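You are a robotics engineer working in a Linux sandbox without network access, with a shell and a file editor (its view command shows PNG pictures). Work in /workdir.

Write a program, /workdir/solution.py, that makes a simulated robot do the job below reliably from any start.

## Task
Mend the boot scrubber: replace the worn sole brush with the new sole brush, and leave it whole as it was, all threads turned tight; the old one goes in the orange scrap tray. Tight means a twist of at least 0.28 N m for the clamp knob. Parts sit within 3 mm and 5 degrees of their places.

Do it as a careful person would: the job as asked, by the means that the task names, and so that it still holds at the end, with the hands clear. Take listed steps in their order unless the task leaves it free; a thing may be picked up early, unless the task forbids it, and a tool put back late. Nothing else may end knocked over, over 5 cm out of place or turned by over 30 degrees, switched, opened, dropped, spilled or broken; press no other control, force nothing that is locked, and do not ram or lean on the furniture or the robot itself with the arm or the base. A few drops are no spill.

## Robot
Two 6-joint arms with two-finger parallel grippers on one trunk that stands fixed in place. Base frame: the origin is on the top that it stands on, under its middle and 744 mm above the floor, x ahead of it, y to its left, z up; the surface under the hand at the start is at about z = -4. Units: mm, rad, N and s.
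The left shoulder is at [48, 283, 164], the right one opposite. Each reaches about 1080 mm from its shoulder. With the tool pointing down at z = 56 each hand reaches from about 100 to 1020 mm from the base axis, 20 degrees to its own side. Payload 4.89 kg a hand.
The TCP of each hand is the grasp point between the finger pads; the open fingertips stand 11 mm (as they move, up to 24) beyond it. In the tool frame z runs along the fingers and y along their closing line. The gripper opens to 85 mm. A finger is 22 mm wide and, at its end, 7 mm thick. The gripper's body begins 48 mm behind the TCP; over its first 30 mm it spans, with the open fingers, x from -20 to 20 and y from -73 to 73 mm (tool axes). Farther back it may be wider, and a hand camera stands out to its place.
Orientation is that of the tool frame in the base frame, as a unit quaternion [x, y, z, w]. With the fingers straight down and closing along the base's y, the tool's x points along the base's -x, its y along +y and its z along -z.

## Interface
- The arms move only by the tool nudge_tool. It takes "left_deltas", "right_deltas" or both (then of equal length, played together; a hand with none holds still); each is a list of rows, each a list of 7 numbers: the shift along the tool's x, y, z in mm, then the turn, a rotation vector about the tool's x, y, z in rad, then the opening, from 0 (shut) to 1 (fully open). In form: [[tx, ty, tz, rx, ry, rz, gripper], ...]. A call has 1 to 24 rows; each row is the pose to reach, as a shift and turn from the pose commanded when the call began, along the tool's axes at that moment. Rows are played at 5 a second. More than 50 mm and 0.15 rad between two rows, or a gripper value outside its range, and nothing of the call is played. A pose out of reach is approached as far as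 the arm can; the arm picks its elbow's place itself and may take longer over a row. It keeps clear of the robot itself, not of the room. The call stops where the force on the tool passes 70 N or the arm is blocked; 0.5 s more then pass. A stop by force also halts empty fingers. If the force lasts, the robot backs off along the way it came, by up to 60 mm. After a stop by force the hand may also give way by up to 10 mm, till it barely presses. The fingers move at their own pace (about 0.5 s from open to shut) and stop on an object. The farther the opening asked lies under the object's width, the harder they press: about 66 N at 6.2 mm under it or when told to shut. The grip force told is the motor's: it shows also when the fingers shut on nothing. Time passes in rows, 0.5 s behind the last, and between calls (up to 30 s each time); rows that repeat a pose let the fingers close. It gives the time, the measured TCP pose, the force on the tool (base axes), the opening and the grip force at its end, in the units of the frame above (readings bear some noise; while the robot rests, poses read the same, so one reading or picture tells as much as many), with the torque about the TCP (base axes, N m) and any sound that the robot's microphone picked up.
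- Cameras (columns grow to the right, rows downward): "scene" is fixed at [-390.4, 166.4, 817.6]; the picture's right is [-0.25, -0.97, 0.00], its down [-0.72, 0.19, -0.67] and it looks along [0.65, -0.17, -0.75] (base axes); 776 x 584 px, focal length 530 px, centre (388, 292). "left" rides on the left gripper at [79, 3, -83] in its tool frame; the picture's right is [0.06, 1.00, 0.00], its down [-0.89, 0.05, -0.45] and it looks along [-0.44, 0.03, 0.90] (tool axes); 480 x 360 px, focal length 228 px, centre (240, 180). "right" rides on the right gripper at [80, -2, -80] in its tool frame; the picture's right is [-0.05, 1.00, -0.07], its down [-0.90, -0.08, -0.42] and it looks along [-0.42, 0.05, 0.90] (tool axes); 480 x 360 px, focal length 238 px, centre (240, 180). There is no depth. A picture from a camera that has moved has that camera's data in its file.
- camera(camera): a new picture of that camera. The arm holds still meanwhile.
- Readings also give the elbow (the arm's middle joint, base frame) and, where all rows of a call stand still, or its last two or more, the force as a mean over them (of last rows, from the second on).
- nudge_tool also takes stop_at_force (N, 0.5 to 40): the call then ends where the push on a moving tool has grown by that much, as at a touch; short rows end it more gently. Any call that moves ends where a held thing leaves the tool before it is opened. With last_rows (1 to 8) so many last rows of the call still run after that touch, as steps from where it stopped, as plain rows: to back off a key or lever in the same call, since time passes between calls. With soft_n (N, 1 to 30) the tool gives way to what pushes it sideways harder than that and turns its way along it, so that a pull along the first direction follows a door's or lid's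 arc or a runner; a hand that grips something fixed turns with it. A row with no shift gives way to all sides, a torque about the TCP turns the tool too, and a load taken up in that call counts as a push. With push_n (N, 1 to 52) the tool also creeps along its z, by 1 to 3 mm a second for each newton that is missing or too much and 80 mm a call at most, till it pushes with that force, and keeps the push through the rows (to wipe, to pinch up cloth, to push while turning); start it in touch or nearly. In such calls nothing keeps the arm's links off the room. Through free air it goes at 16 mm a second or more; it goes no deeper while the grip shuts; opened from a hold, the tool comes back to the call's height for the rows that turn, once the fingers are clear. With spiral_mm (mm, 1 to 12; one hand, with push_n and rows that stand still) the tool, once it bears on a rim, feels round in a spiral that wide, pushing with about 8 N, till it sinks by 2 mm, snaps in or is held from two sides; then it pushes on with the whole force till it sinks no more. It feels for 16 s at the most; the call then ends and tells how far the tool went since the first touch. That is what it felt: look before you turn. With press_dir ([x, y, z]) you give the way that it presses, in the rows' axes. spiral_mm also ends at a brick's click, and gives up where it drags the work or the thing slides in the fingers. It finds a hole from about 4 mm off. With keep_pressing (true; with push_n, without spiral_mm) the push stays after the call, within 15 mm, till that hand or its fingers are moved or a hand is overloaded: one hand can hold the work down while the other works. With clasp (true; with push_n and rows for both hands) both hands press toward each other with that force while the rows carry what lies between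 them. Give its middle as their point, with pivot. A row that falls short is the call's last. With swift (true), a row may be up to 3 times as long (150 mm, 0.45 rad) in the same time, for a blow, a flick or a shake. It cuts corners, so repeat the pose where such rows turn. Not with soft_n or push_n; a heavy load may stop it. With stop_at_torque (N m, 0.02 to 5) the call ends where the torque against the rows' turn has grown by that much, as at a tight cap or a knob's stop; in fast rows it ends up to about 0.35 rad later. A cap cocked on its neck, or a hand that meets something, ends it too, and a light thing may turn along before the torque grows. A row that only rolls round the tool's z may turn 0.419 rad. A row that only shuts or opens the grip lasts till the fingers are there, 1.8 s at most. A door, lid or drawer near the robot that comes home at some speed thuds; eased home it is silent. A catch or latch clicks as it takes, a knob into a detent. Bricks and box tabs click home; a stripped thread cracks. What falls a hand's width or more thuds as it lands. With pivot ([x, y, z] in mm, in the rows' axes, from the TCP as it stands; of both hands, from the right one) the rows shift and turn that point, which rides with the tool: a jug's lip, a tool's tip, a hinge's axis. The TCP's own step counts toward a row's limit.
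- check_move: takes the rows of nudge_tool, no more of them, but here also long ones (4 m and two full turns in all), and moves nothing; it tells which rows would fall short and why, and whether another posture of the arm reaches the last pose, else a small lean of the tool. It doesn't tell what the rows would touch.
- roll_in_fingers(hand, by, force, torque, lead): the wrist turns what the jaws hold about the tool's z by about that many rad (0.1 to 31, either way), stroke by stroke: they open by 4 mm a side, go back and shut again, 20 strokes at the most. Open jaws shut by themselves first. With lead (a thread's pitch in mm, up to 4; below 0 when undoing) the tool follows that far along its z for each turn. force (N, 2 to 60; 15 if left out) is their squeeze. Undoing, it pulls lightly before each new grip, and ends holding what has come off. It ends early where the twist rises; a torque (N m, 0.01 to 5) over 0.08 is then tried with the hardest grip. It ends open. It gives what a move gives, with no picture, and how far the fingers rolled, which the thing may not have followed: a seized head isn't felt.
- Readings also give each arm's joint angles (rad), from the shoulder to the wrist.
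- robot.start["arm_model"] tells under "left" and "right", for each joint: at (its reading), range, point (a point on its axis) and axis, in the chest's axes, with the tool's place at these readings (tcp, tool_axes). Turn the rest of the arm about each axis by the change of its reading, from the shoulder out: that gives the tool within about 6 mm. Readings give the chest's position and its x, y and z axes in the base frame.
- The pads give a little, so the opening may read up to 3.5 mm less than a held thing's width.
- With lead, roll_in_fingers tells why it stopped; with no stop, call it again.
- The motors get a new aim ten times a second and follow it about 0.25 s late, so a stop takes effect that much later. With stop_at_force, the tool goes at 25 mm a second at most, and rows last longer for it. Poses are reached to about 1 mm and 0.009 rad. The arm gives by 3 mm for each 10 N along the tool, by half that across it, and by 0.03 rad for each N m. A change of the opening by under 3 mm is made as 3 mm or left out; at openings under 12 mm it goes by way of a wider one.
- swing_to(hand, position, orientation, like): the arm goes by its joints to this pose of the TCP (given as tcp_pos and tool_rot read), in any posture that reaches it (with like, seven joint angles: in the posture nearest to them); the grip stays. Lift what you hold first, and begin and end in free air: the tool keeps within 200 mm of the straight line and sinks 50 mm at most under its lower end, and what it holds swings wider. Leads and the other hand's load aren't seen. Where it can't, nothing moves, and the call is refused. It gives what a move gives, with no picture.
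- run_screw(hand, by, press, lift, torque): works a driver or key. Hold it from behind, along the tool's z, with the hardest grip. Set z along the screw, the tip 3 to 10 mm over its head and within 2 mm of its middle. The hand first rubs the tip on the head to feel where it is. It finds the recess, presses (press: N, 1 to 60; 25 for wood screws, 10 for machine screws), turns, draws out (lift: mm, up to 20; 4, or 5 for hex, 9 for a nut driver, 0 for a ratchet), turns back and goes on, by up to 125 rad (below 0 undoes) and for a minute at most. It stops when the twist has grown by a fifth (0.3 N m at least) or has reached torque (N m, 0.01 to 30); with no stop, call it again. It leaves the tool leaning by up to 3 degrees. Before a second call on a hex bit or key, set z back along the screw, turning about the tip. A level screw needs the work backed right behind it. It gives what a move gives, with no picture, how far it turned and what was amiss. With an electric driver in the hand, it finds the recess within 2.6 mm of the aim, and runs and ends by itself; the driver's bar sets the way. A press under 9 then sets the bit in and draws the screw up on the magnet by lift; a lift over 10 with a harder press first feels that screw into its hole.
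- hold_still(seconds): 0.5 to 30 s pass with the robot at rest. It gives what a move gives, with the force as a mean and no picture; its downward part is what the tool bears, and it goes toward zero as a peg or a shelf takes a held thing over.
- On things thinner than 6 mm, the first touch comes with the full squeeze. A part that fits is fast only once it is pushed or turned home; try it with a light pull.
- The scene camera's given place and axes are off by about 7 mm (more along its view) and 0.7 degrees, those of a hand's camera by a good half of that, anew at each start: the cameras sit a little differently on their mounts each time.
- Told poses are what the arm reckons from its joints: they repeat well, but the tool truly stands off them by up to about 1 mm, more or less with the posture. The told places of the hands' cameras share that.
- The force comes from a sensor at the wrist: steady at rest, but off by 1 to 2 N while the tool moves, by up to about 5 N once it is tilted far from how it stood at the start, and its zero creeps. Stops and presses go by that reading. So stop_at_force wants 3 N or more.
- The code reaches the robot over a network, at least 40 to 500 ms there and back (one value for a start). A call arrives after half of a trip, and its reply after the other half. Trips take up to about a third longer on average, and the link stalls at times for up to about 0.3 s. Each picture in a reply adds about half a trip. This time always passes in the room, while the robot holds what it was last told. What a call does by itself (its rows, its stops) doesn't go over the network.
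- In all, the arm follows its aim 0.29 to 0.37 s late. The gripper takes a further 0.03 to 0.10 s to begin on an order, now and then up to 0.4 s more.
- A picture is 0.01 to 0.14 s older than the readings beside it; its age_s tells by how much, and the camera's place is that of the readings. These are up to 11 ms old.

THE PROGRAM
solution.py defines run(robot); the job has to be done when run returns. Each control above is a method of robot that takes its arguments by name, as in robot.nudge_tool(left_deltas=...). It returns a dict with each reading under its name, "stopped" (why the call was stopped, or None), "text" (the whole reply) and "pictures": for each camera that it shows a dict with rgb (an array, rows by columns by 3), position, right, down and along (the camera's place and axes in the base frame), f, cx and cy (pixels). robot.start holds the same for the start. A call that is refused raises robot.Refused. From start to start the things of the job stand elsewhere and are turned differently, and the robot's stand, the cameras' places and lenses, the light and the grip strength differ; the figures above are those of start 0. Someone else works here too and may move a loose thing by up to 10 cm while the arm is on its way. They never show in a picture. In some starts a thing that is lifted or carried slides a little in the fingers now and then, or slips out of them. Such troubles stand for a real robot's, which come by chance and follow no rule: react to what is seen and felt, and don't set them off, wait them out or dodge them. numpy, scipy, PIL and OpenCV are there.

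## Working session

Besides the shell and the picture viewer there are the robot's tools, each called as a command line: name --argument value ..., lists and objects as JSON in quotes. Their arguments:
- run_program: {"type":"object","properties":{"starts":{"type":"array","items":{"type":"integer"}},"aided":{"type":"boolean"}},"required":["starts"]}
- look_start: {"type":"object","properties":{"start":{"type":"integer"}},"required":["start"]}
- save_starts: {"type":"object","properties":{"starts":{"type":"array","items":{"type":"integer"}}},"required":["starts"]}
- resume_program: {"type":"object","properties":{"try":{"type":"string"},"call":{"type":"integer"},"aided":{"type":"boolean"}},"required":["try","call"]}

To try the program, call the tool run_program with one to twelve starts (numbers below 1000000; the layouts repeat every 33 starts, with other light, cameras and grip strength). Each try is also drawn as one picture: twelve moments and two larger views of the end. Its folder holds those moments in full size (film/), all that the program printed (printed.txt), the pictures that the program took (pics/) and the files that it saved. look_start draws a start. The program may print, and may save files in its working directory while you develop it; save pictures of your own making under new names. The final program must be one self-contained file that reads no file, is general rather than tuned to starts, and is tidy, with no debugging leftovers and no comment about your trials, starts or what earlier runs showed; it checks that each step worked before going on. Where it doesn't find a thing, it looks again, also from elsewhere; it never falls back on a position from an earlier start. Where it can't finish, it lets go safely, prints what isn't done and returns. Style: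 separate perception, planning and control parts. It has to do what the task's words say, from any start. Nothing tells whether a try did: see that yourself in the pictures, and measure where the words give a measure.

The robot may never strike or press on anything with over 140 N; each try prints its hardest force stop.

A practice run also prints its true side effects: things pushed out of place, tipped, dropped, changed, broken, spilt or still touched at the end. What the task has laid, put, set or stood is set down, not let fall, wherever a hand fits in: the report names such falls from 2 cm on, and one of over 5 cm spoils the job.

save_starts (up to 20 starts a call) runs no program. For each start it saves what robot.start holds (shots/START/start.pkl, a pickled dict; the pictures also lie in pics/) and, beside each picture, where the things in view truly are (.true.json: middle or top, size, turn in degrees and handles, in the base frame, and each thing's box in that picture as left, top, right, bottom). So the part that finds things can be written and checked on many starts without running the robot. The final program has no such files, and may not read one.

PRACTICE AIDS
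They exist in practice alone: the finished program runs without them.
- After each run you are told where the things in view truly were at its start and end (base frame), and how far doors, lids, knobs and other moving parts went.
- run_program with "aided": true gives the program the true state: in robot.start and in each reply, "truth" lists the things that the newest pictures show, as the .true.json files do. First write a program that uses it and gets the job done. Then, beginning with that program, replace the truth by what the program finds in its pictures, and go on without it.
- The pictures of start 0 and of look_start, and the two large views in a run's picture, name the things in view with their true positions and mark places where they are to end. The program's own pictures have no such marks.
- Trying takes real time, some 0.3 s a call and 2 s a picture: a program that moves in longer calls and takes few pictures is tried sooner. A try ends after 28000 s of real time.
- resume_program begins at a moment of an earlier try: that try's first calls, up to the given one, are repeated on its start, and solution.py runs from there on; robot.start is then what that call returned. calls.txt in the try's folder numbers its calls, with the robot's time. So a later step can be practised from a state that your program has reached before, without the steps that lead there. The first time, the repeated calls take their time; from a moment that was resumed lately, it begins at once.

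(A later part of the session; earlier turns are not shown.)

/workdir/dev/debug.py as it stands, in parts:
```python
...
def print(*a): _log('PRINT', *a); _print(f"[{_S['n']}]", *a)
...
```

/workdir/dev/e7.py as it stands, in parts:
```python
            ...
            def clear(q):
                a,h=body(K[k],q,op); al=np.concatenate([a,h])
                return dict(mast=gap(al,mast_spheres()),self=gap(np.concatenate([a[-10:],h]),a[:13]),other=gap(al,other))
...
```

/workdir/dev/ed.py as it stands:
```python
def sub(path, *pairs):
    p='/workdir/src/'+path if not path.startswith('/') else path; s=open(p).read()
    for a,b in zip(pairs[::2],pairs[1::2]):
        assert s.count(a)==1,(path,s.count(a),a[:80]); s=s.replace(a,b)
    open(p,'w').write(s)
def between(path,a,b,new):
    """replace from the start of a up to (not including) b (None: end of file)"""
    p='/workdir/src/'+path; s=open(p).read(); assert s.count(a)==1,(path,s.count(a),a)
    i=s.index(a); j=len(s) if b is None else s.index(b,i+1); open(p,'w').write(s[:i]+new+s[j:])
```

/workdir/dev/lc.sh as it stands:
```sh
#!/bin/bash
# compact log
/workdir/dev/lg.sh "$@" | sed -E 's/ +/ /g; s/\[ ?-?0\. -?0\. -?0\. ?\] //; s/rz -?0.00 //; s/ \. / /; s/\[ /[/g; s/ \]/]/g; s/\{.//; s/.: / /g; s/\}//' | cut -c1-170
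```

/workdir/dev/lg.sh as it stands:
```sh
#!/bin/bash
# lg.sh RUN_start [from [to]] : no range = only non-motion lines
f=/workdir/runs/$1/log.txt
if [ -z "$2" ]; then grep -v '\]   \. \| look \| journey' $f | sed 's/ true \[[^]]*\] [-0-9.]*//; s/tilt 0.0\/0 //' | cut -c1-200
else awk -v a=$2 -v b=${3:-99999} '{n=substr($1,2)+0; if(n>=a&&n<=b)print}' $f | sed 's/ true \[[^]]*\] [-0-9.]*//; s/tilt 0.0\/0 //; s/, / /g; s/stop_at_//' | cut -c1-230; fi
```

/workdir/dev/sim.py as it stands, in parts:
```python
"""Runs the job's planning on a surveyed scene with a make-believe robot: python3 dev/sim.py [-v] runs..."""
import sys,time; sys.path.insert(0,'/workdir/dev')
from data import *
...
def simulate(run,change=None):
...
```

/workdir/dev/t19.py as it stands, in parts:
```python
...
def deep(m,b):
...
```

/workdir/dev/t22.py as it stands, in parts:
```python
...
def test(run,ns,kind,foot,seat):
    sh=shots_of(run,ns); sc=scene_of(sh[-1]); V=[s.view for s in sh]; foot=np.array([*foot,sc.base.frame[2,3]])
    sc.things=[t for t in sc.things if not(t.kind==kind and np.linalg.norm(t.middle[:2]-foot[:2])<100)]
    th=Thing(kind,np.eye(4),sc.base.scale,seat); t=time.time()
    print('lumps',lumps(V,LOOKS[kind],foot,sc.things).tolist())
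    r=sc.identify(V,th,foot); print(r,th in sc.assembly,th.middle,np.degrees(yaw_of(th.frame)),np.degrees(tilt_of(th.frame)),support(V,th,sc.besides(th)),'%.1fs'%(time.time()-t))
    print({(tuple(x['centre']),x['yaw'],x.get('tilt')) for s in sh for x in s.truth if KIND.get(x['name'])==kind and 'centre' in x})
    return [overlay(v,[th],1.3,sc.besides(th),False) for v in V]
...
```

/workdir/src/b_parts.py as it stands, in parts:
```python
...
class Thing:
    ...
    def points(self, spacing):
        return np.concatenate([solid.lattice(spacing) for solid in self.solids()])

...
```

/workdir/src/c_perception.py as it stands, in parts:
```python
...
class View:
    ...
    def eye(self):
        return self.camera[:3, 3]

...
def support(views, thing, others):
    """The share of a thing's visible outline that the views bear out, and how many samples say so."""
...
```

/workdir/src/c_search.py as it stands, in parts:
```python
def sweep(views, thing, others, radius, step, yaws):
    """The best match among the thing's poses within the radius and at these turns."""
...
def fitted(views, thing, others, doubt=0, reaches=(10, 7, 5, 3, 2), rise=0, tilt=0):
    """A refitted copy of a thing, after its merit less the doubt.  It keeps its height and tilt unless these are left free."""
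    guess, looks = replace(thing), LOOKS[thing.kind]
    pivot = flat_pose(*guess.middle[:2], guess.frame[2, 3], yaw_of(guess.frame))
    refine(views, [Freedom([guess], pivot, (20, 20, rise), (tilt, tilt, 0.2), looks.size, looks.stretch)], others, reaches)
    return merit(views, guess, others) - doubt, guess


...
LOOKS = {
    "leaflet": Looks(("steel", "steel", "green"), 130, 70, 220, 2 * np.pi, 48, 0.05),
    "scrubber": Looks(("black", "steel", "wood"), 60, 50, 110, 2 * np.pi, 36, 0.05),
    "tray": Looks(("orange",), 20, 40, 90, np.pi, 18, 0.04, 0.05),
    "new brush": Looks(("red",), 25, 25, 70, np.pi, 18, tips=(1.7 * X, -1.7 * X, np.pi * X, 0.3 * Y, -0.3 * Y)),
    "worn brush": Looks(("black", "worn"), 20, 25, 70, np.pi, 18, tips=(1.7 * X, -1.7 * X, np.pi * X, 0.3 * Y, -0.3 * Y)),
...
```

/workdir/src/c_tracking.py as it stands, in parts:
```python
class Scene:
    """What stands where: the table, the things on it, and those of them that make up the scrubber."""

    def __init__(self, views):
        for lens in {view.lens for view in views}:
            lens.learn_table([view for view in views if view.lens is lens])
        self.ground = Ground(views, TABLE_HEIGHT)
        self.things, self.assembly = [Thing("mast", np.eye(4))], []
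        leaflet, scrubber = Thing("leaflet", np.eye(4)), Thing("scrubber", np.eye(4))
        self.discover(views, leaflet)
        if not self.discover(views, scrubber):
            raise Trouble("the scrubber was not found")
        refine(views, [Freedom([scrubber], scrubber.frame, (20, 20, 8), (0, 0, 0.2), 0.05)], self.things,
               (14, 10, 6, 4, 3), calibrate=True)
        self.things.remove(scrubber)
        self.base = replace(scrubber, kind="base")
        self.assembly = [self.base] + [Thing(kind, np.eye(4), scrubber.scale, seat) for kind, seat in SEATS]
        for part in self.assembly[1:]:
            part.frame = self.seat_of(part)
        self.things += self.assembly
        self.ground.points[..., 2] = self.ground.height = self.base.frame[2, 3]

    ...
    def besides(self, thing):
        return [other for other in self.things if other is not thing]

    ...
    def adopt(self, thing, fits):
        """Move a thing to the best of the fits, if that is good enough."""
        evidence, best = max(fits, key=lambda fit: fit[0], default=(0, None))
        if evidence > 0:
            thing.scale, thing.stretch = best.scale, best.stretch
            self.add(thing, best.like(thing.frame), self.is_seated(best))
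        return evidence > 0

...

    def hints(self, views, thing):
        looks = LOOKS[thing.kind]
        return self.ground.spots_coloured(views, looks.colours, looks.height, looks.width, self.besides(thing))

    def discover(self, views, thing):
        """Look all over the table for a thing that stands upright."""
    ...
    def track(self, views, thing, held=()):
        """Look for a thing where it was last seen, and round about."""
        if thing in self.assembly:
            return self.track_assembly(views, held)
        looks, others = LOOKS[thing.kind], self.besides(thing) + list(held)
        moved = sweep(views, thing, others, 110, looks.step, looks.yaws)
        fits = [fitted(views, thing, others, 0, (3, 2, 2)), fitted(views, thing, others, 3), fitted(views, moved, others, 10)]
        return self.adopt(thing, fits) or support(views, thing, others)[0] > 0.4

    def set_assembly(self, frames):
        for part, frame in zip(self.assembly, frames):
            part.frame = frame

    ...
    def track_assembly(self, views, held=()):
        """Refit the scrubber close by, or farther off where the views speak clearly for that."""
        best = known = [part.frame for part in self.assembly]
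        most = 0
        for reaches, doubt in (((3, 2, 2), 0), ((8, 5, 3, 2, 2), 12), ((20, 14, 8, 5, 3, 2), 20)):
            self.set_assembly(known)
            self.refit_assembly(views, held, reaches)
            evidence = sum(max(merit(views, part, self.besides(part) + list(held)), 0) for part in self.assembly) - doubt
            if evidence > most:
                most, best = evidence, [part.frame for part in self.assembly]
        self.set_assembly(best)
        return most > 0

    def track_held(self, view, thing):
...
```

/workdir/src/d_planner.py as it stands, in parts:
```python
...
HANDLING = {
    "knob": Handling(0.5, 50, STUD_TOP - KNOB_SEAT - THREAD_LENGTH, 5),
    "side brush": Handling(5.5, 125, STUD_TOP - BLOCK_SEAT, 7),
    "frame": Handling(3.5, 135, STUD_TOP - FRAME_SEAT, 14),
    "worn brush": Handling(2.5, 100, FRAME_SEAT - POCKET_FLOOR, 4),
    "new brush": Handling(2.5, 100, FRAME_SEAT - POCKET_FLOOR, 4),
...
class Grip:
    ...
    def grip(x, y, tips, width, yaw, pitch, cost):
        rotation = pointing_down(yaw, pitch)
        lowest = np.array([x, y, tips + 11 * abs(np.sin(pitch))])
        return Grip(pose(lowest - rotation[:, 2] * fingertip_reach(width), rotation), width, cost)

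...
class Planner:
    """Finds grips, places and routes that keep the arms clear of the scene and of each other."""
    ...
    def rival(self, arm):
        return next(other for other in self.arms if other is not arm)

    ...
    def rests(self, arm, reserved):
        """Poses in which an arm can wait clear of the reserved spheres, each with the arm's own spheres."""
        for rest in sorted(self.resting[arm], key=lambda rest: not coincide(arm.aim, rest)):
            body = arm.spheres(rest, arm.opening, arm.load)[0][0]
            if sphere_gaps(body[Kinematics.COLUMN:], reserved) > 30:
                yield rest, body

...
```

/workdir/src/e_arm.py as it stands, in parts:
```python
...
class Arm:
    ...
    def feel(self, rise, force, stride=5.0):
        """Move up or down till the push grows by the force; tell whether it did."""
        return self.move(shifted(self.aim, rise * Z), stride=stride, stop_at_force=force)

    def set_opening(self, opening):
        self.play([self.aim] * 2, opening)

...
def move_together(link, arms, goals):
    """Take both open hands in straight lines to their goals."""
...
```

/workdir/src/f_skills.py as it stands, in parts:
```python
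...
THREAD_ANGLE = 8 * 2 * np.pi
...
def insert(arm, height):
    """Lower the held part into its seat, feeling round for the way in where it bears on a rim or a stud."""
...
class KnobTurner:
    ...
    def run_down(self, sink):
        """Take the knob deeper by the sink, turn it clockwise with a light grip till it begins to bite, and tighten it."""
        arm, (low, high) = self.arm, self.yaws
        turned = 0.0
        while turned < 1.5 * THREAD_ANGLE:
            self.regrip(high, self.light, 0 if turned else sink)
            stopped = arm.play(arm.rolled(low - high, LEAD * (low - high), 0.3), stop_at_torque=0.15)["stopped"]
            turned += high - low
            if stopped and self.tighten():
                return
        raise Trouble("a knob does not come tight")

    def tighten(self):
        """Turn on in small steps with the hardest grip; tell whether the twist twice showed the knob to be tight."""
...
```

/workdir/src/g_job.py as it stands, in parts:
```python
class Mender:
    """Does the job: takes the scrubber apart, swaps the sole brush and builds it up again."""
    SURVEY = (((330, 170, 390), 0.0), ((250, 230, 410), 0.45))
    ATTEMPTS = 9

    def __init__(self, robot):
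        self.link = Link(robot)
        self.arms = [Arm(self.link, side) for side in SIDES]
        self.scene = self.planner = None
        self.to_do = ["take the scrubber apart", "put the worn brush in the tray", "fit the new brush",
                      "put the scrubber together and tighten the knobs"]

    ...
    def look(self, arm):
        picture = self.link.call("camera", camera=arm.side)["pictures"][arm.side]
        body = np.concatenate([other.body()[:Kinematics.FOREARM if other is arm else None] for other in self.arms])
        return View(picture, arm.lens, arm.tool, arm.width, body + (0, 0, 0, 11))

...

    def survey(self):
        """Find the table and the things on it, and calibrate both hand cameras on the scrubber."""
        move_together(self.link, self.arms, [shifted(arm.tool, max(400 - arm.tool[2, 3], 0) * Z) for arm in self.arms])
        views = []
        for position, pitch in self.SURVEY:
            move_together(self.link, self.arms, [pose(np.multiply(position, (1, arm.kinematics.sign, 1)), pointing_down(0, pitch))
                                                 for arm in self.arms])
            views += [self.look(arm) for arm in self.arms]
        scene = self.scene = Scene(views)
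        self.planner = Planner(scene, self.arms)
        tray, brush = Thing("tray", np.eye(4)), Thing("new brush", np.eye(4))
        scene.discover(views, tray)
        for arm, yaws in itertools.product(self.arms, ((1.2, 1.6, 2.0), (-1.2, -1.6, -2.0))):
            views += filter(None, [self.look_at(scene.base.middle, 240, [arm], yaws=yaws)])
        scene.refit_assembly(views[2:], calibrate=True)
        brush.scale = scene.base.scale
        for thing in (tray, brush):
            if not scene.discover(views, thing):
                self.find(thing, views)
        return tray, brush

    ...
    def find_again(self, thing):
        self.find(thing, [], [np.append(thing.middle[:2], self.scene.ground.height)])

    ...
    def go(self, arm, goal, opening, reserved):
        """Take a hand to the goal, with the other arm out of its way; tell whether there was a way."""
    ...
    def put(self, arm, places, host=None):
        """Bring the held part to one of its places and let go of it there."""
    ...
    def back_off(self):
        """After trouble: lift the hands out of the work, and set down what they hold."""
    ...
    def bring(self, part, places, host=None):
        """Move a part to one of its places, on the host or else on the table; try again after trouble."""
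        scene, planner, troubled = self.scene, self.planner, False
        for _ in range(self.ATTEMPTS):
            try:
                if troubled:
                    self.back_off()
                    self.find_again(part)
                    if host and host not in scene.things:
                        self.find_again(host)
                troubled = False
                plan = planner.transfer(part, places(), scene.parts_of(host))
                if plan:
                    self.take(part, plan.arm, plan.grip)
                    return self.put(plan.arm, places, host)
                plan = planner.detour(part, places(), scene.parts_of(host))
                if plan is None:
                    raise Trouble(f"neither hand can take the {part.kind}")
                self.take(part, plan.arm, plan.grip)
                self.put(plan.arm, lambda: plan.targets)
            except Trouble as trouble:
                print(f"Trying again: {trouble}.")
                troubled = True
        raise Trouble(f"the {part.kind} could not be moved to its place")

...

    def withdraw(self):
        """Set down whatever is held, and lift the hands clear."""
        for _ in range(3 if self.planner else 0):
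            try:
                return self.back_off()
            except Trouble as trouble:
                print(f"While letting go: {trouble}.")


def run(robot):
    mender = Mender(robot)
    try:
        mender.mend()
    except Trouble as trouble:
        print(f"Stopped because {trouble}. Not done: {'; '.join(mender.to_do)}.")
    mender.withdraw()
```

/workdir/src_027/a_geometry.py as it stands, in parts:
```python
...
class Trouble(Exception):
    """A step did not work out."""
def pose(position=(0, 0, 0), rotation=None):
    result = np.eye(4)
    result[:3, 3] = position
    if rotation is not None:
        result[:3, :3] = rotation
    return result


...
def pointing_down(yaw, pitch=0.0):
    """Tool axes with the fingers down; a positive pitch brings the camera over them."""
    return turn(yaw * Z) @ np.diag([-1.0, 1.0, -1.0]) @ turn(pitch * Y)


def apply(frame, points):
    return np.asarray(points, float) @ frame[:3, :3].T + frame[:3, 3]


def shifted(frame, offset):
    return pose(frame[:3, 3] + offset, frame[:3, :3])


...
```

```bash
cd /workdir && for r in runs/027_start{0,4,7,8,9} runs/025_start{1,3,6}; do echo -n "$r: "; grep -E "stop_at_torque|PLAN knob" $r/log.txt | awk '/PLAN/{if(s)printf "%.1f ",s/6.283; s=0; next}{for(i=1;i<=NF;i++)if($i=="rz")s+=$(i+1)}END{printf "%.1f\n",s/6.283}'; done; dev/lc.sh 027_start9 330 420 | grep -v journey | cut -c1-150 | tail -50
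```

```text
runs/027_start0: 5.8 -0.8
runs/027_start4: -0.9 -0.9
runs/027_start7: -0.6 5.1
runs/027_start8: -0.8 -0.8
runs/027_start9: -0.9 -0.9
runs/025_start1: -0.3 5.4
runs/025_start3: -0.6 -0.5
runs/025_start6: -5.2 -1.4
[330 796s] r 1 [0.6 -0.2 0.1] g 0 -> [351.3 -159.6 162.6] F [-1.3 0.4 1.1] T [-0.07 -0.18 0.0] w 38.9 60.9 
[331 797s] r 1 [0.5 -0.1 0.] g 0 -> [351.4 -160.9 162.4] F [-1.7 0.5 0.2] T [-0.09 -0.23 -0.01] w 38.9 60.8 
[332 799s] r 8 [-0. 0. 15.] g 0 force 5.5 -> [351.7 -160.9 147.7] F [0.1 2.5 1.3] T [0.06 -0.22 0.0] w 38.9 61.6 
[333 801s] r 7 [-0. -0. 14.] g 0 force 5.5 -> [351.4 -160.4 142.6] F [-1.2 0.9 0.5] T [-0.03 -0.2 0.01] w 38.9 61.3 stopped in row 5 (right hand the f
[334 805s] r 11 rz -2.17 g 34 -> [351.2 -161.4 142.5] F [-1.9 -1.42 0.67] T [-0.15 -0.2 0.01] w 38.9 24.0 
[335 809s] r 19 [0. 0. 1.1] rz -0.68 g 34 torque 0.15 -> [351.1 -161.4 141.4] F [-0.4 -0.6 0.0] T [-0.02 -0.15 0.02] w 38.9 24.3 
[336 815s] r 19 rz 0.68 g 34 -> [351.3 -161.5 141.5] F [-0.15 -1.31 0.35] T [-0.03 -0.22 -0.01] w 38.9 23.4 
[337 820s] r 19 [0. 0. 1.1] rz -0.68 g 34 torque 0.15 -> [351.1 -161.1 140.2] F [-0.6 -0.3 0.5] T [-0.05 -0.18 0.02] w 38.9 23.8 
[338 825s] r 19 rz 0.68 g 34 -> [351.1 -161.5 140.1] F [-0.86 -1.38 0.31] T [-0.02 -0.12 -0.03] w 37.4 17.9 
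[339 830s] r 19 [0. 0. 1.1] rz -0.68 g 34 torque 0.15 -> [351.1 -161.4 139.0] F [-0.4 -0.7 -0.2] T [0.18 0.02 0.02] w 37.4 17.6 
[340 835s] r 19 rz 0.68 g 34 -> [351.0 -161.6 139.1] F [-2.1 -2.01 0.83] T [-0.06 -0.18 0.02] w 38.9 23.5 
[341 840s] r 19 [0. 0. 1.1] rz -0.68 g 34 torque 0.15 -> [350.8 -161.5 138.0] F [-2.9 -3.8 0.8] T [-0.04 -0.17 0.02] w 38.9 23.1 
[342 846s] r 19 rz 0.68 g 34 -> [351.0 -161.6 138.4] F [-1.41 -1.77 0.96] T [-0.03 -0.05 0.02] w 38.9 23.9 
[343 850s] r 19 [-0. 0. 1.1] rz -0.68 g 34 torque 0.15 -> [351.0 -161.3 137.0] F [-0.4 -0.9 1.5] T [-0.01 -0.02 0.01] w 38.9 24.1 
[344 856s] r 19 rz 0.68 g 34 -> [351.0 -161.6 137.9] F [-2.2 -2.26 1.63] T [0.0 -0.22 0.0] w 38.2 17.4 
[345 861s] r 19 [0. 0. 1.1] rz -0.68 g 34 torque 0.15 -> [350.7 -161.2 136.4] F [-2.5 -4.2 0.8] T [0.1 0.01 0.02] w 38.2 16.6 
[346 867s] r 19 rz 0.68 g 34 -> [350.6 -161.4 136.0] F [-1.87 -1.67 0.41] T [-0.07 -0.18 0.0] w 38.5 23.6 
[347 871s] r 19 [0. 0. 1.1] rz -0.68 g 34 torque 0.15 -> [350.9 -161.6 134.7] F [-3.1 -3.7 1.9] T [-0.12 -0.2 0.02] w 38.5 23.5 
[348 877s] r 19 rz 0.68 g 34 -> [351.3 -161.7 134.7] F [-0.4 -1.65 0.89] T [-0.24 -0.3 -0.01] w 38.9 24.6 
[349 879s] r 19 [0. 0. 1.1] rz -0.68 g 34 torque 0.15 -> [350.2 -160.4 134.7] F [-0.4 5.6 0.0] T [-0.08 0.02 -0.08] w 38.2 19.6 stopped in row 7 (righ
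[350 883s] r 9 rz -1.36 g 0 -> [350.9 -161.7 134.4] F [-1.36 -0.18 0.92] T [0.29 0.0 0.04] w 38.9 61.6 
[351 884s] r 1 rz 0.07 g 0 -> [350.9 -161.7 134.3] F [-2.7 -2.5 0.9] T [0.77 -0.36 0.05] w 38.9 61.1 
[352 885s] r 1 rz 0.07 g 0 -> [350.9 -161.7 134.1] F [-2.8 -2.5 1.0] T [0.7 -0.49 0.13] w 38.9 61.8 
[353 886s] r 1 rz 0.07 g 0 -> [350.9 -161.7 134.0] F [-1.8 0.6 1.8] T [-0.48 0.0 0.15] w 38.9 61.3 
[354 887s] r 1 rz 0.07 g 0 -> [350.8 -161.7 133.9] F [0.5 0.9 0.0] T [-0.05 -0.39 0.4] w 38.9 61.7 
[355 888s] r 1 rz 0.07 g 0 -> [350.9 -161.7 133.9] F [0.9 -1.2 0.0] T [0.8 -0.55 0.51] w 38.9 61.4 
[356 890s] r 1 rz 0.07 g 0 -> [350.9 -161.7 133.9] F [1.0 1.5 -0.2] T [-0.55 -0.05 0.53] w 38.9 61.4 
[357 891s] r 1 rz 0.07 g 0 -> [350.8 -161.8 134.0] F [1.3 1.0 -0.8] T [-0.13 -0.2 0.56] w 38.9 61.2 
[358 892s] r 1 rz 0.07 g 0 -> [350.8 -161.7 134.0] F [-0.6 0.1 0.2] T [-0.45 0.09 0.75] w 38.9 61.9 
[359 895s] r 2 g 46 -> [351.0 -161.6 135.1] F [-1.22 0.53 0.11] T [-0.13 -0.2 0.01] w 46.1 0.0 
[360 896s] r 2 [-0. 0.2 -50.] g 46 -> [350.8 -161.9 184.4] F [-1.5 -0.4 -0.4] T [0.02 -0.2 -0.01] w 46.1 0.1 
[361 896s] look right
[361 896s] assembly True base err [-0.7 0.8 -0.5] yaw -0.2 len 289.7 sup 0.99 142
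[361 896s] track True knob err [-0.4 0.8 3.1] yaw -0.3 sup 0.79 37
[362 900s] r 2 g 54 -> [350.8 -161.8 184.3] F [-1.67 -0.33 -0.21] T [0.02 -0.22 -0.01] w 54.0 0.0 
[363 903s] r 14 [0.2 0.7 -70.] g 54 force 30 -> [350.4 -162.0 254.4] F [-0.9 -0.8 0.1] T [0.09 -0.12 -0.01] w 54.0 0.1 
```

```bash
cd /workdir && cat > /tmp/e.py <<'EOF'
import sys; sys.path.insert(0,'/workdir/dev')
from ed import *
sub('c_tracking.py','''        if thing in self.assembly:
            return self.track_assembly(views, held)
        looks, others = LOOKS[thing.kind], self.besides(thing) + list(held)
        moved = sweep(views, thing, others, 110, looks.step, looks.yaws)
        fits = [fitted(views, thing, others, 0, (3, 2, 2)), fitted(views, thing, others, 3), fitted(views, moved, others, 10)]
        return self.adopt(thing, fits) or support(views, thing, others)[0] > 0.4
''','''        looks, others = LOOKS.get(thing.kind), self.besides(thing) + list(held)
        if thing in self.assembly:
            self.track_assembly(views, held)
        else:
            moved = sweep(views, thing, others, 110, looks.step, looks.yaws)
            self.adopt(thing, [fitted(views, thing, others, 0, (3, 2, 2)), fitted(views, thing, others, 3),
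                               fitted(views, moved, others, 10)])
        return support(views, thing, others)[0] > 0.4
''','''        most = 0
        for reaches, doubt in (((3, 2, 2), 0), ((8, 5, 3, 2, 2), 12), ((20, 14, 8, 5, 3, 2), 20)):
            self.set_assembly(known)
''','''        moved = sweep(views, self.base, self.besides(self.base) + list(held), 110, 6, [0])
        most, far = 0, (moved.frame - self.base.frame)[:3, 3]
        for shift, reaches, doubt in ((0, (3, 2, 2), 0), (0, (8, 5, 3, 2, 2), 12), (0, (20, 14, 8, 5, 3, 2), 20),
                                      (far, (14, 8, 5, 3, 2), 30)):
            self.set_assembly([shifted(frame, shift) for frame in known])
''','''        self.set_assembly(best)
        return most > 0
''','''        self.set_assembly(best)
''','''    def hints(self, views, thing):''','''    def holds(self, host, part):
        """Whether a part lies as it should in the tray or on the base; a knob does so only once it is tightened."""
        if host is self.base:
            return part in self.assembly and part.kind != "knob"
        inner, outer = (np.abs(apply(inverse(host.frame), thing.points(1e3))) for thing in (part, host))
        return bool((inner.max(0) < outer.max(0))[:2].all() and inner[:, 2].min() < 10)

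    def hints(self, views, thing):''',
'''        leaflet, scrubber = Thing("leaflet", np.eye(4)), Thing("scrubber", np.eye(4))
        self.discover(views, leaflet)
        if not self.discover(views, scrubber):
            raise Trouble("the scrubber was not found")
''','''        leaflet, scrubber = Thing("leaflet", np.eye(4)), Thing("scrubber", np.eye(4))
        for thing in (leaflet, scrubber):
            if not self.discover(views, thing) and (thing is scrubber or needs_leaflet):
                raise Trouble(f"the {thing.kind} was not found")
''','def __init__(self, views):','def __init__(self, views, needs_leaflet=True):')
sub('f_skills.py','''            turned += high - low
            if stopped and self.tighten():
                return
''','''            turned += high - self.yaw + 0.2 * bool(stopped)
            if stopped and self.tighten():
                if turned < 0.3 * THREAD_ANGLE:
                    raise Trouble("a knob came tight before it was down")
                return
''')
between('g_job.py','        views = []\n        for position, pitch in self.SURVEY:','        tray, brush = Thing','''        views = []
        for left_over, (position, pitch) in zip(range(len(self.SURVEY))[::-1], self.SURVEY):
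            move_together(self.link, self.arms, [pose(np.multiply(position, (1, arm.kinematics.sign, 1)), pointing_down(0, pitch))
                                                 for arm in self.arms])
            views += [self.look(arm) for arm in self.arms]
            try:
                if len(views) > len(self.arms):
                    return Scene(views, needs_leaflet=left_over > 0), views
            except Trouble as trouble:
                print(f"Looking again: {trouble}.")
        raise Trouble("the scrubber is nowhere to be seen")

    def survey(self):
        """Find the tray and the new brush as well, and calibrate both hand cameras on the scrubber."""
        scene, views = self.overview()
        self.scene, self.planner = scene, Planner(scene, self.arms)
''')
sub('g_job.py','''    def survey(self):
        """Find the table and the things on it, and calibrate both hand cameras on the scrubber."""
''','''    def overview(self):
        """Look from high up till the table, the leaflet and the scrubber are found."""
''','(((330, 170, 390), 0.0), ((250, 230, 410), 0.45))','(((330, 170, 390), 0.0), ((250, 230, 410), 0.45), ((300, 170, 490), 0.2), ((330, 240, 390), -0.25))',
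'''                        self.find_again(host)
''','''                        self.find_again(host)
                    if host and scene.holds(host, part):
                        return
''','''                    return self.put(plan.arm, places, host)
''','''                    self.put(plan.arm, places, host)
                    return
''')
between('g_job.py','    def withdraw(self):','def run(robot):','''    def let_go(self, arm):
        """Lower the held part onto whatever is under it, and open the fingers."""
        arm.aim = arm.tool
        arm.feel(self.scene.ground.height - arm.aim[2, 3], HANDLING[arm.part.kind].weight + 3)
        arm.part = None
        arm.set_opening(arm.grip.release)

    def withdraw(self):
        """Set down whatever is held, and take the hands well clear."""
        for attempt in range(4 if self.planner else 0):
            try:
                for arm in self.arms:
                    if arm.part and attempt > 1:
                        self.let_go(arm)
                self.back_off()
                for arm in self.arms:
                    for rest, body in self.planner.rests(arm, self.planner.rival(arm).body()):
                        if self.go(arm, rest, arm.opening, body):
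                            break
                return
            except Trouble as trouble:
                print(f"While letting go: {trouble}.")


''')
EOF
python3 /tmp/e.py && python3 dev/smoke.py && python3 - <<'EOF'
import sys; sys.path.insert(0,'/workdir/dev')
from sim import *
m,st=simulate('023_start22'); m.withdraw(); print([a.aim[:3,3] for a in m.arms],st['log'][-2:])
m,st=simulate('023_start4'); m.withdraw(); print([a.aim[:3,3] for a in m.arms],st['log'][-2:])
EOF
python3 dev/t13.py 027_start4 027_start8; python3 dev/build.py
```

```text
['mast', 'leaflet', 'base', 'worn brush', 'frame', 'side brush', 'side brush', 'knob', 'knob']
023_start22 OK   756 rows 16s kn:r (5.6) kn:l (5.6) si:r si:l fr:r wo:r ne:r100 fr:r si:l si:r kn:l (5.6) kn:r (5.6)
[array([354., 360., 400.]), array([ 354., -360.,  400.])] ['kn:r', '(5.6)']
023_start4 OK   706 rows 12s kn:r (5.6) kn:l (5.6) si:r si:l fr:r96 wo:l ne:r fr:r96 si:l si:r kn:l (5.6) kn:r (5.6)
[array([354., 360., 400.]), array([ 354., -360.,  400.])] ['kn:r', '(5.6)']
027_start4 58 1.1>0.4!, 99 0.5>0.8!, 117 0.8>0.9!, 136 0.9>1.5!, 156 1.6>1.3!, 182n 1.3>0.8!, 190 0.8>0.6!, 201f 0.6>1.5!, 209 1.6>0.8!, 221s 0.8>0.5!, 228 0.4>0.5!, 240s 0.4>0.6!, 250 0.8>0.5!, 262k 0.5>0.8!, 289 0.8>1.0!, 301k 1.0>0.7!, 332 0.7>1.4! 2.3s
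027_start8 53 0.5>0.3!, 87 0.3>0.6!, 106 0.6>0.7!, 125 0.7>1.6!, 143 1.0>1.5!, 214n 1.6>2.0!, 226 2.0>1.3!, 236f 1.2>2.6!, 243 2.6>2.2!, 254s 1.9>0.7!, 263 0.4>0.5!, 273s 0.5>0.6!, 282 0.6>0.5!, 292k 0.5>0.1!, 316 0.1>0.6!, 327k 0.7>0.0!, 352 0.0>1.5! 2.4s
1921 lines
```

```bash
cd /workdir
cp -r src src_028
```

```text
(no output)
```

run_program --starts '[2,5,10,11,12,13,14,15,16,17,18,19]' --aided true

```text
start 2: the program ran to its end; ended at 821 s after 340 calls; force stops 0; side effects: none; picture: runs/028_start2/film.png
truly, at the start (base frame, mm): scrubber base middle [252.0, -19.0, 58.0], turned -79.0 degrees; new sole brush middle [362.0, -215.0, 17.0], turned -161.0 degrees; scraper frame middle [252.0, -19.0, 39.0], turned -79.0 degrees; side brush middle [237.0, 61.0, 64.0], turned -79.0 degrees; side brush middle [268.0, -99.0, 64.0], turned 101.0 degrees; clamp knob middle [233.0, 78.0, 113.0], turned -79.0 degrees; clamp knob middle [271.0, -116.0, 113.0], turned -79.0 degrees; worn sole brush middle [252.0, -19.0, 29.0], turned -79.0 degrees; scrubber leaflet middle [528.0, -5.0, 139.0], turned -73.0 degrees
truly, at the end (base frame, mm): scrubber base middle [252.0, -18.0, 58.0], turned -79.0 degrees; new sole brush middle [252.0, -18.0, 29.0], turned 101.0 degrees; scraper frame middle [253.0, -18.0, 39.0], turned -79.0 degrees; side brush middle [237.0, 61.0, 64.0], turned -79.0 degrees; side brush middle [268.0, -98.0, 64.0], turned 102.0 degrees; clamp knob middle [271.0, -115.0, 113.0], turned 52.0 degrees; worn sole brush middle [272.0, 247.0, 22.0], turned 18.0 degrees; scrap tray middle [272.0, 246.0, 17.0], turned -72.0 degrees

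start 5: the program ran to its end; ended at 794 s after 329 calls; force stops 0; side effects: none; picture: runs/028_start5/film.png
truly, at the start (base frame, mm): scrubber base middle [277.0, -145.0, 58.0], turned -90.0 degrees; new sole brush middle [231.0, -397.0, 14.0], turned -105.0 degrees; scraper frame middle [277.0, -145.0, 38.0], turned -90.0 degrees; side brush middle [277.0, -58.0, 64.0], turned -90.0 degrees; side brush middle [277.0, -233.0, 64.0], turned 90.0 degrees; clamp knob middle [277.0, -39.0, 116.0], turned 28.0 degrees; clamp knob middle [276.0, -251.0, 117.0], turned -116.0 degrees; worn sole brush middle [277.0, -145.0, 26.0], turned -90.0 degrees; orange scrap tray top [269.0, 191.0, -2.0], turned -97.0 degrees; scrubber leaflet middle [610.0, -199.0, 117.0], turned -89.0 degrees
truly, at the end (base frame, mm): scrubber base middle [276.0, -145.0, 58.0], turned -90.0 degrees; new sole brush middle [277.0, -144.0, 26.0], turned 90.0 degrees; scraper frame middle [277.0, -145.0, 38.0], turned -90.0 degrees; side brush middle [276.0, -58.0, 64.0], turned -91.0 degrees; side brush middle [275.0, -232.0, 64.0], turned 90.0 degrees; clamp knob middle [277.0, -39.0, 116.0], turned 126.0 degrees; clamp knob middle [276.0, -251.0, 116.0], turned -11.0 degrees; worn sole brush middle [268.0, 192.0, 18.0], turned -7.0 degrees; orange scrap tray top [269.0, 191.0, -2.0], turned -97.0 degrees; scrap tray middle [269.0, 191.0, 11.0], turned -97.0 degrees; scrubber leaflet middle [610.0, -199.0, 117.0], turned -89.0 degrees

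start 10: the program ran to its end; ended at 819 s after 337 calls; force stops 0; side effects: none; picture: runs/028_start10/film.png
truly, at the start (base frame, mm): scrubber base middle [309.0, -153.0, 52.0], turned -96.0 degrees; new sole brush middle [241.0, -419.0, 10.0], turned 121.0 degrees; scraper frame middle [309.0, -153.0, 33.0], turned -96.0 degrees; side brush middle [317.0, -71.0, 57.0], turned -96.0 degrees; side brush middle [301.0, -235.0, 57.0], turned 84.0 degrees; clamp knob middle [319.0, -54.0, 107.0], turned -96.0 degrees; clamp knob middle [299.0, -252.0, 107.0], turned -96.0 degrees; worn sole brush middle [309.0, -153.0, 22.0], turned -96.0 degrees; orange scrap tray top [224.0, 122.0, -5.0], turned -88.0 degrees; scrubber leaflet middle [548.0, -151.0, 122.0], turned -100.0 degrees
truly, at the end (base frame, mm): scrubber base middle [310.0, -153.0, 52.0], turned -96.0 degrees; new sole brush middle [310.0, -153.0, 22.0], turned 84.0 degrees; scraper frame middle [310.0, -152.0, 33.0], turned -96.0 degrees; side brush middle [320.0, -70.0, 57.0], turned -96.0 degrees; side brush middle [300.0, -234.0, 57.0], turned 84.0 degrees; clamp knob middle [321.0, -54.0, 107.0], turned 108.0 degrees; clamp knob middle [299.0, -252.0, 107.0], turned 38.0 degrees; worn sole brush middle [226.0, 121.0, 14.0], turned -179.0 degrees; orange scrap tray top [224.0, 122.0, -5.0], turned -88.0 degrees; scrubber leaflet middle [548.0, -151.0, 122.0], turned -100.0 degrees

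start 11: the program ran to its end; ended at 782 s after 339 calls; force stops 0; side effects: none; picture: runs/028_start11/film.png
truly, at the start (base frame, mm): scrubber base middle [279.0, -67.0, 66.0], turned -81.0 degrees; new sole brush middle [356.0, -309.0, 19.0], turned -163.0 degrees; scraper frame middle [279.0, -67.0, 44.0], turned -81.0 degrees; side brush middle [264.0, 26.0, 72.0], turned -81.0 degrees; side brush middle [294.0, -160.0, 72.0], turned 99.0 degrees; clamp knob middle [261.0, 46.0, 129.0], turned 149.0 degrees; clamp knob middle [297.0, -179.0, 128.0], turned -81.0 degrees; worn sole brush middle [279.0, -67.0, 32.0], turned -81.0 degrees; scrubber leaflet middle [564.0, -150.0, 135.0], turned -78.0 degrees; scrap tray middle [293.0, 182.0, 14.0], turned -81.0 degrees
truly, at the end (base frame, mm): scrubber base middle [278.0, -67.0, 66.0], turned -81.0 degrees; new sole brush middle [278.0, -68.0, 32.0], turned 99.0 degrees; scraper frame middle [278.0, -66.0, 44.0], turned -81.0 degrees; side brush middle [262.0, 26.0, 72.0], turned -81.0 degrees; side brush middle [292.0, -160.0, 72.0], turned 99.0 degrees; clamp knob middle [261.0, 46.0, 128.0], turned 165.0 degrees; clamp knob middle [296.0, -179.0, 128.0], turned -86.0 degrees; worn sole brush middle [293.0, 183.0, 23.0], turned -170.0 degrees; orange scrap tray top [293.0, 182.0, 1.0], turned -81.0 degrees; scrubber leaflet middle [564.0, -150.0, 135.0], turned -78.0 degrees; scrap tray middle [293.0, 182.0, 14.0], turned -81.0 degrees

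start 12: the program ran to its end; ended at 913 s after 359 calls; force stops 0; side effects: none; picture: runs/028_start12/film.png
truly, at the start (base frame, mm): scrubber base middle [219.0, -107.0, 59.0], turned -76.0 degrees; new sole brush middle [311.0, -384.0, 17.0], turned -92.0 degrees; scraper frame middle [219.0, -107.0, 39.0], turned -76.0 degrees; side brush middle [198.0, -25.0, 65.0], turned -76.0 degrees; side brush middle [240.0, -189.0, 65.0], turned 104.0 degrees; clamp knob middle [193.0, -8.0, 115.0], turned -76.0 degrees; clamp knob middle [244.0, -206.0, 116.0], turned 24.0 degrees; worn sole brush middle [219.0, -107.0, 28.0], turned -76.0 degrees; scrubber leaflet middle [491.0, -136.0, 135.0], turned -88.0 degrees; pump cover middle [514.0, -863.0, 10.0], turned -55.0 degrees; cascade cup middle [568.0, -862.0, 10.0], turned -76.0 degrees; fountain pump middle [396.0, -845.0, 8.0], turned -93.0 degrees
truly, at the end (base frame, mm): scrubber base middle [215.0, -107.0, 59.0], turned -76.0 degrees; new sole brush middle [216.0, -106.0, 28.0], turned 103.0 degrees; scraper frame middle [216.0, -107.0, 39.0], turned -77.0 degrees; side brush middle [195.0, -25.0, 65.0], turned -76.0 degrees; side brush middle [235.0, -189.0, 65.0], turned 103.0 degrees; clamp knob middle [191.0, -8.0, 115.0], turned 125.0 degrees; clamp knob middle [239.0, -206.0, 115.0], turned -114.0 degrees; worn sole brush middle [72.0, 170.0, 20.0], turned 9.0 degrees; orange scrap tray top [74.0, 170.0, 1.0], turned -81.0 degrees; scrubber leaflet middle [491.0, -136.0, 135.0], turned -88.0 degrees
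[249] Trying again: the fingers did not close on the part.

start 13: the program ran to its end; ended at 877 s after 351 calls; force stops 0; side effects: none; picture: runs/028_start13/film.png
truly, at the start (base frame, mm): scrubber base middle [287.0, -127.0, 61.0], turned -108.0 degrees; new sole brush middle [240.0, -433.0, 18.0], turned -39.0 degrees; scraper frame middle [287.0, -127.0, 41.0], turned -108.0 degrees; side brush middle [313.0, -46.0, 66.0], turned -108.0 degrees; side brush middle [261.0, -208.0, 66.0], turned 72.0 degrees; clamp knob middle [318.0, -30.0, 119.0], turned 137.0 degrees; clamp knob middle [256.0, -225.0, 117.0], turned -108.0 degrees; worn sole brush middle [287.0, -127.0, 30.0], turned -108.0 degrees; orange scrap tray top [282.0, 186.0, 3.0], turned -123.0 degrees; scrubber leaflet middle [510.0, -239.0, 123.0], turned -100.0 degrees
truly, at the end (base frame, mm): scrubber base middle [287.0, -127.0, 61.0], turned -108.0 degrees; new sole brush middle [287.0, -127.0, 30.0], turned -108.0 degrees; scraper frame middle [287.0, -128.0, 41.0], turned -108.0 degrees; side brush middle [312.0, -46.0, 66.0], turned -108.0 degrees; side brush middle [261.0, -208.0, 66.0], turned 72.0 degrees; clamp knob middle [318.0, -29.0, 117.0], turned 63.0 degrees; clamp knob middle [255.0, -225.0, 117.0], turned 133.0 degrees; worn sole brush middle [281.0, 187.0, 22.0], turned -33.0 degrees; orange scrap tray top [282.0, 186.0, 3.0], turned -123.0 degrees; scrubber leaflet middle [510.0, -239.0, 123.0], turned -100.0 degrees; scrap tray middle [282.0, 186.0, 17.0], turned -123.0 degrees
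[192] Trying again: the frame slipped out of the fingers.

start 14: the program ran to its end; ended at 976 s after 385 calls; force stops 0; side effects: none; picture: runs/028_start14/film.png
truly, at the start (base frame, mm): scrubber base middle [258.0, -169.0, 62.0], turned -96.0 degrees; new sole brush middle [427.0, -459.0, 16.0], turned -11.0 degrees; scraper frame middle [258.0, -169.0, 41.0], turned -96.0 degrees; side brush middle [268.0, -78.0, 68.0], turned -96.0 degrees; side brush middle [248.0, -261.0, 68.0], turned 84.0 degrees; clamp knob middle [270.0, -59.0, 124.0], turned -131.0 degrees; clamp knob middle [246.0, -280.0, 124.0], turned -122.0 degrees; worn sole brush middle [258.0, -169.0, 29.0], turned -96.0 degrees; orange scrap tray top [276.0, 123.0, -1.0], turned -132.0 degrees; scrubber leaflet middle [585.0, -181.0, 129.0], turned -96.0 degrees
truly, at the end (base frame, mm): scrubber base middle [259.0, -170.0, 62.0], turned -96.0 degrees; new sole brush middle [260.0, -170.0, 29.0], turned -96.0 degrees; scraper frame middle [260.0, -170.0, 41.0], turned -96.0 degrees; side brush middle [439.0, -36.0, 37.0], turned 178.0 degrees; side brush middle [299.0, -599.0, 37.0], turned 90.0 degrees; clamp knob middle [73.0, -147.0, 7.0], turned -135.0 degrees; clamp knob middle [400.0, -324.0, 7.0], turned -92.0 degrees; worn sole brush middle [277.0, 124.0, 20.0], turned -42.0 degrees; orange scrap tray top [276.0, 123.0, -1.0], turned -132.0 degrees; scrubber leaflet middle [587.0, -181.0, 129.0], turned -97.0 degrees
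[127] Trying again: the frame slipped out of the fingers.
[187] Trying again: the new brush slipped out of the fingers.
[248] Trying again: the side brush slipped out of the fingers.
[265] Trying again: the fingers met something on their way to the side brush.
[281] Trying again: the fingers met something on their way to the side brush.
[297] Trying again: the fingers met something on their way to the side brush.
[315] Trying again: the fingers met something on their way to the side brush.
[331] Trying again: the fingers met something on their way to the side brush.
[348] Trying again: the fingers met something on their way to the side brush.
[364] Trying again: the fingers met something on their way to the side brush.
[380] Trying again: the fingers met something on their way to the side brush.
[380] Stopped because the side brush could not be moved to its place. Not done: put the scrubber together and tighten the knobs.

start 15: the program ran to its end; ended at 732 s after 312 calls; force stops 0; side effects: none; picture: runs/028_start15/film.png
truly, at the start (base frame, mm): scrubber base middle [256.0, 12.0, 61.0], turned -83.0 degrees; new sole brush middle [432.0, -268.0, 18.0], turned -140.0 degrees; scraper frame middle [256.0, 12.0, 41.0], turned -83.0 degrees; side brush middle [245.0, 97.0, 67.0], turned -83.0 degrees; side brush middle [267.0, -74.0, 67.0], turned 97.0 degrees; clamp knob middle [243.0, 115.0, 120.0], turned 88.0 degrees; clamp knob middle [270.0, -91.0, 120.0], turned 123.0 degrees; worn sole brush middle [256.0, 12.0, 30.0], turned -83.0 degrees; orange scrap tray top [251.0, 283.0, 2.0], turned -52.0 degrees; scrubber leaflet middle [580.0, 61.0, 124.0], turned -76.0 degrees; scrap tray middle [251.0, 283.0, 15.0], turned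 -52.0 degrees
truly, at the end (base frame, mm): scrubber base middle [256.0, 11.0, 61.0], turned -83.0 degrees; new sole brush middle [256.0, 11.0, 30.0], turned 97.0 degrees; scraper frame middle [256.0, 11.0, 41.0], turned -83.0 degrees; side brush middle [244.0, 97.0, 67.0], turned -83.0 degrees; side brush middle [266.0, -75.0, 67.0], turned 98.0 degrees; clamp knob middle [242.0, 115.0, 118.0], turned 147.0 degrees; clamp knob middle [269.0, -92.0, 118.0], turned -163.0 degrees; worn sole brush middle [249.0, 280.0, 22.0], turned 38.0 degrees; orange scrap tray top [252.0, 283.0, 2.0], turned -52.0 degrees; scrap tray middle [252.0, 283.0, 15.0], turned -52.0 degrees

start 16: the program ran to its end; ended at 772 s after 329 calls; force stops 0; side effects: none; picture: runs/028_start16/film.png
truly, at the start (base frame, mm): scrubber base middle [211.0, -106.0, 53.0], turned -86.0 degrees; new sole brush middle [392.0, -338.0, 11.0], turned -68.0 degrees; scraper frame middle [211.0, -106.0, 34.0], turned -86.0 degrees; side brush middle [205.0, -24.0, 58.0], turned -86.0 degrees; side brush middle [216.0, -189.0, 58.0], turned 94.0 degrees; clamp knob middle [204.0, -7.0, 108.0], turned -86.0 degrees; clamp knob middle [217.0, -206.0, 110.0], turned 146.0 degrees; worn sole brush middle [211.0, -106.0, 23.0], turned -86.0 degrees; scrubber leaflet middle [590.0, -191.0, 132.0], turned -86.0 degrees; scrap tray middle [305.0, 194.0, 8.0], turned -74.0 degrees
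truly, at the end (base frame, mm): scrubber base middle [206.0, -107.0, 53.0], turned -87.0 degrees; new sole brush middle [206.0, -107.0, 23.0], turned -87.0 degrees; scraper frame middle [207.0, -108.0, 34.0], turned -87.0 degrees; side brush middle [202.0, -25.0, 58.0], turned -87.0 degrees; side brush middle [210.0, -189.0, 58.0], turned 93.0 degrees; clamp knob middle [201.0, -7.0, 108.0], turned -54.0 degrees; clamp knob middle [212.0, -207.0, 108.0], turned -122.0 degrees; worn sole brush middle [308.0, 195.0, 15.0], turned -164.0 degrees; orange scrap tray top [305.0, 194.0, -4.0], turned -74.0 degrees; scrubber leaflet middle [590.0, -191.0, 132.0], turned -86.0 degrees; scrap tray middle [305.0, 194.0, 8.0], turned -74.0 degrees

start 17: the program ran to its end; ended at 986 s after 383 calls; force stops 0; side effects: none; picture: runs/028_start17/film.png
truly, at the start (base frame, mm): scrubber base middle [345.0, -9.0, 57.0], turned -96.0 degrees; new sole brush middle [259.0, -311.0, 15.0], turned 172.0 degrees; scraper frame middle [345.0, -9.0, 38.0], turned -96.0 degrees; side brush middle [354.0, 73.0, 62.0], turned -96.0 degrees; side brush middle [336.0, -92.0, 62.0], turned 84.0 degrees; clamp knob middle [355.0, 90.0, 112.0], turned 6.0 degrees; clamp knob middle [334.0, -109.0, 114.0], turned -123.0 degrees; worn sole brush middle [345.0, -9.0, 27.0], turned -96.0 degrees; orange scrap tray top [364.0, 232.0, 0.0], turned -92.0 degrees; scrubber leaflet middle [615.0, -87.0, 138.0], turned -80.0 degrees; scrap tray middle [364.0, 232.0, 13.0], turned -92.0 degrees
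truly, at the end (base frame, mm): scrubber base middle [339.0, -15.0, 57.0], turned -96.0 degrees; new sole brush middle [339.0, -14.0, 27.0], turned 84.0 degrees; scraper frame middle [339.0, -15.0, 38.0], turned -97.0 degrees; side brush middle [348.0, 67.0, 62.0], turned -98.0 degrees; side brush middle [330.0, -97.0, 62.0], turned 84.0 degrees; clamp knob middle [350.0, 84.0, 112.0], turned -16.0 degrees; clamp knob middle [327.0, -114.0, 112.0], turned -132.0 degrees; worn sole brush middle [363.0, 233.0, 19.0], turned -3.0 degrees; orange scrap tray top [364.0, 232.0, 0.0], turned -92.0 degrees; scrap tray middle [364.0, 232.0, 13.0], turned -92.0 degrees
[233] Trying again: the side brush slipped out of the fingers.
[263] Trying again: the side brush has not stayed as it was put.

start 18: the program ran to its end; ended at 803 s after 315 calls; force stops 0; side effects: none; picture: runs/028_start18/film.png
truly, at the start (base frame, mm): scrubber base middle [306.0, -43.0, 53.0], turned -85.0 degrees; new sole brush middle [274.0, -269.0, 12.0], turned -33.0 degrees; scraper frame middle [306.0, -43.0, 34.0], turned -85.0 degrees; side brush middle [299.0, 39.0, 58.0], turned -85.0 degrees; side brush middle [313.0, -124.0, 58.0], turned 95.0 degrees; clamp knob middle [297.0, 56.0, 108.0], turned 99.0 degrees; clamp knob middle [315.0, -141.0, 108.0], turned -174.0 degrees; worn sole brush middle [306.0, -43.0, 23.0], turned -85.0 degrees; orange scrap tray top [268.0, 209.0, -3.0], turned -80.0 degrees; scrubber leaflet middle [563.0, -79.0, 120.0], turned -85.0 degrees
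truly, at the end (base frame, mm): scrubber base middle [306.0, -43.0, 53.0], turned -85.0 degrees; new sole brush middle [306.0, -42.0, 23.0], turned -85.0 degrees; scraper frame middle [305.0, -44.0, 34.0], turned -85.0 degrees; side brush middle [297.0, 39.0, 58.0], turned -85.0 degrees; side brush middle [312.0, -125.0, 58.0], turned 95.0 degrees; clamp knob middle [297.0, 56.0, 108.0], turned 6.0 degrees; clamp knob middle [314.0, -142.0, 108.0], turned -168.0 degrees; worn sole brush middle [266.0, 209.0, 16.0], turned 11.0 degrees; orange scrap tray top [268.0, 209.0, -3.0], turned -80.0 degrees; scrap tray middle [268.0, 209.0, 11.0], turned -80.0 degrees

start 19: the program ran to its end; ended at 988 s after 348 calls; force stops 0; side effects: none; picture: runs/028_start19/film.png
truly, at the start (base frame, mm): scrubber base middle [186.0, 25.0, 56.0], turned -84.0 degrees; new sole brush middle [377.0, 3.0, 12.0], turned -78.0 degrees; scraper frame middle [186.0, 25.0, 36.0], turned -84.0 degrees; side brush middle [177.0, 112.0, 62.0], turned -84.0 degrees; side brush middle [195.0, -61.0, 62.0], turned 96.0 degrees; clamp knob middle [175.0, 130.0, 114.0], turned -84.0 degrees; clamp knob middle [197.0, -79.0, 114.0], turned -84.0 degrees; worn sole brush middle [186.0, 25.0, 24.0], turned -84.0 degrees; orange scrap tray top [257.0, 286.0, -3.0], turned -77.0 degrees; scrubber leaflet middle [540.0, 78.0, 131.0], turned -82.0 degrees
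truly, at the end (base frame, mm): scrubber base middle [183.0, 26.0, 56.0], turned -85.0 degrees; new sole brush middle [184.0, 25.0, 24.0], turned -86.0 degrees; scraper frame middle [184.0, 27.0, 36.0], turned -85.0 degrees; side brush middle [176.0, 112.0, 62.0], turned -86.0 degrees; side brush middle [190.0, -61.0, 62.0], turned 94.0 degrees; clamp knob middle [175.0, 131.0, 114.0], turned -162.0 degrees; clamp knob middle [192.0, -79.0, 114.0], turned -159.0 degrees; worn sole brush middle [259.0, 286.0, 17.0], turned 13.0 degrees; orange scrap tray top [257.0, 286.0, -3.0], turned -77.0 degrees; scrap tray middle [257.0, 286.0, 11.0], turned -77.0 degrees
[227] Trying again: the right arm did not get where it was sent (out of reach).
```

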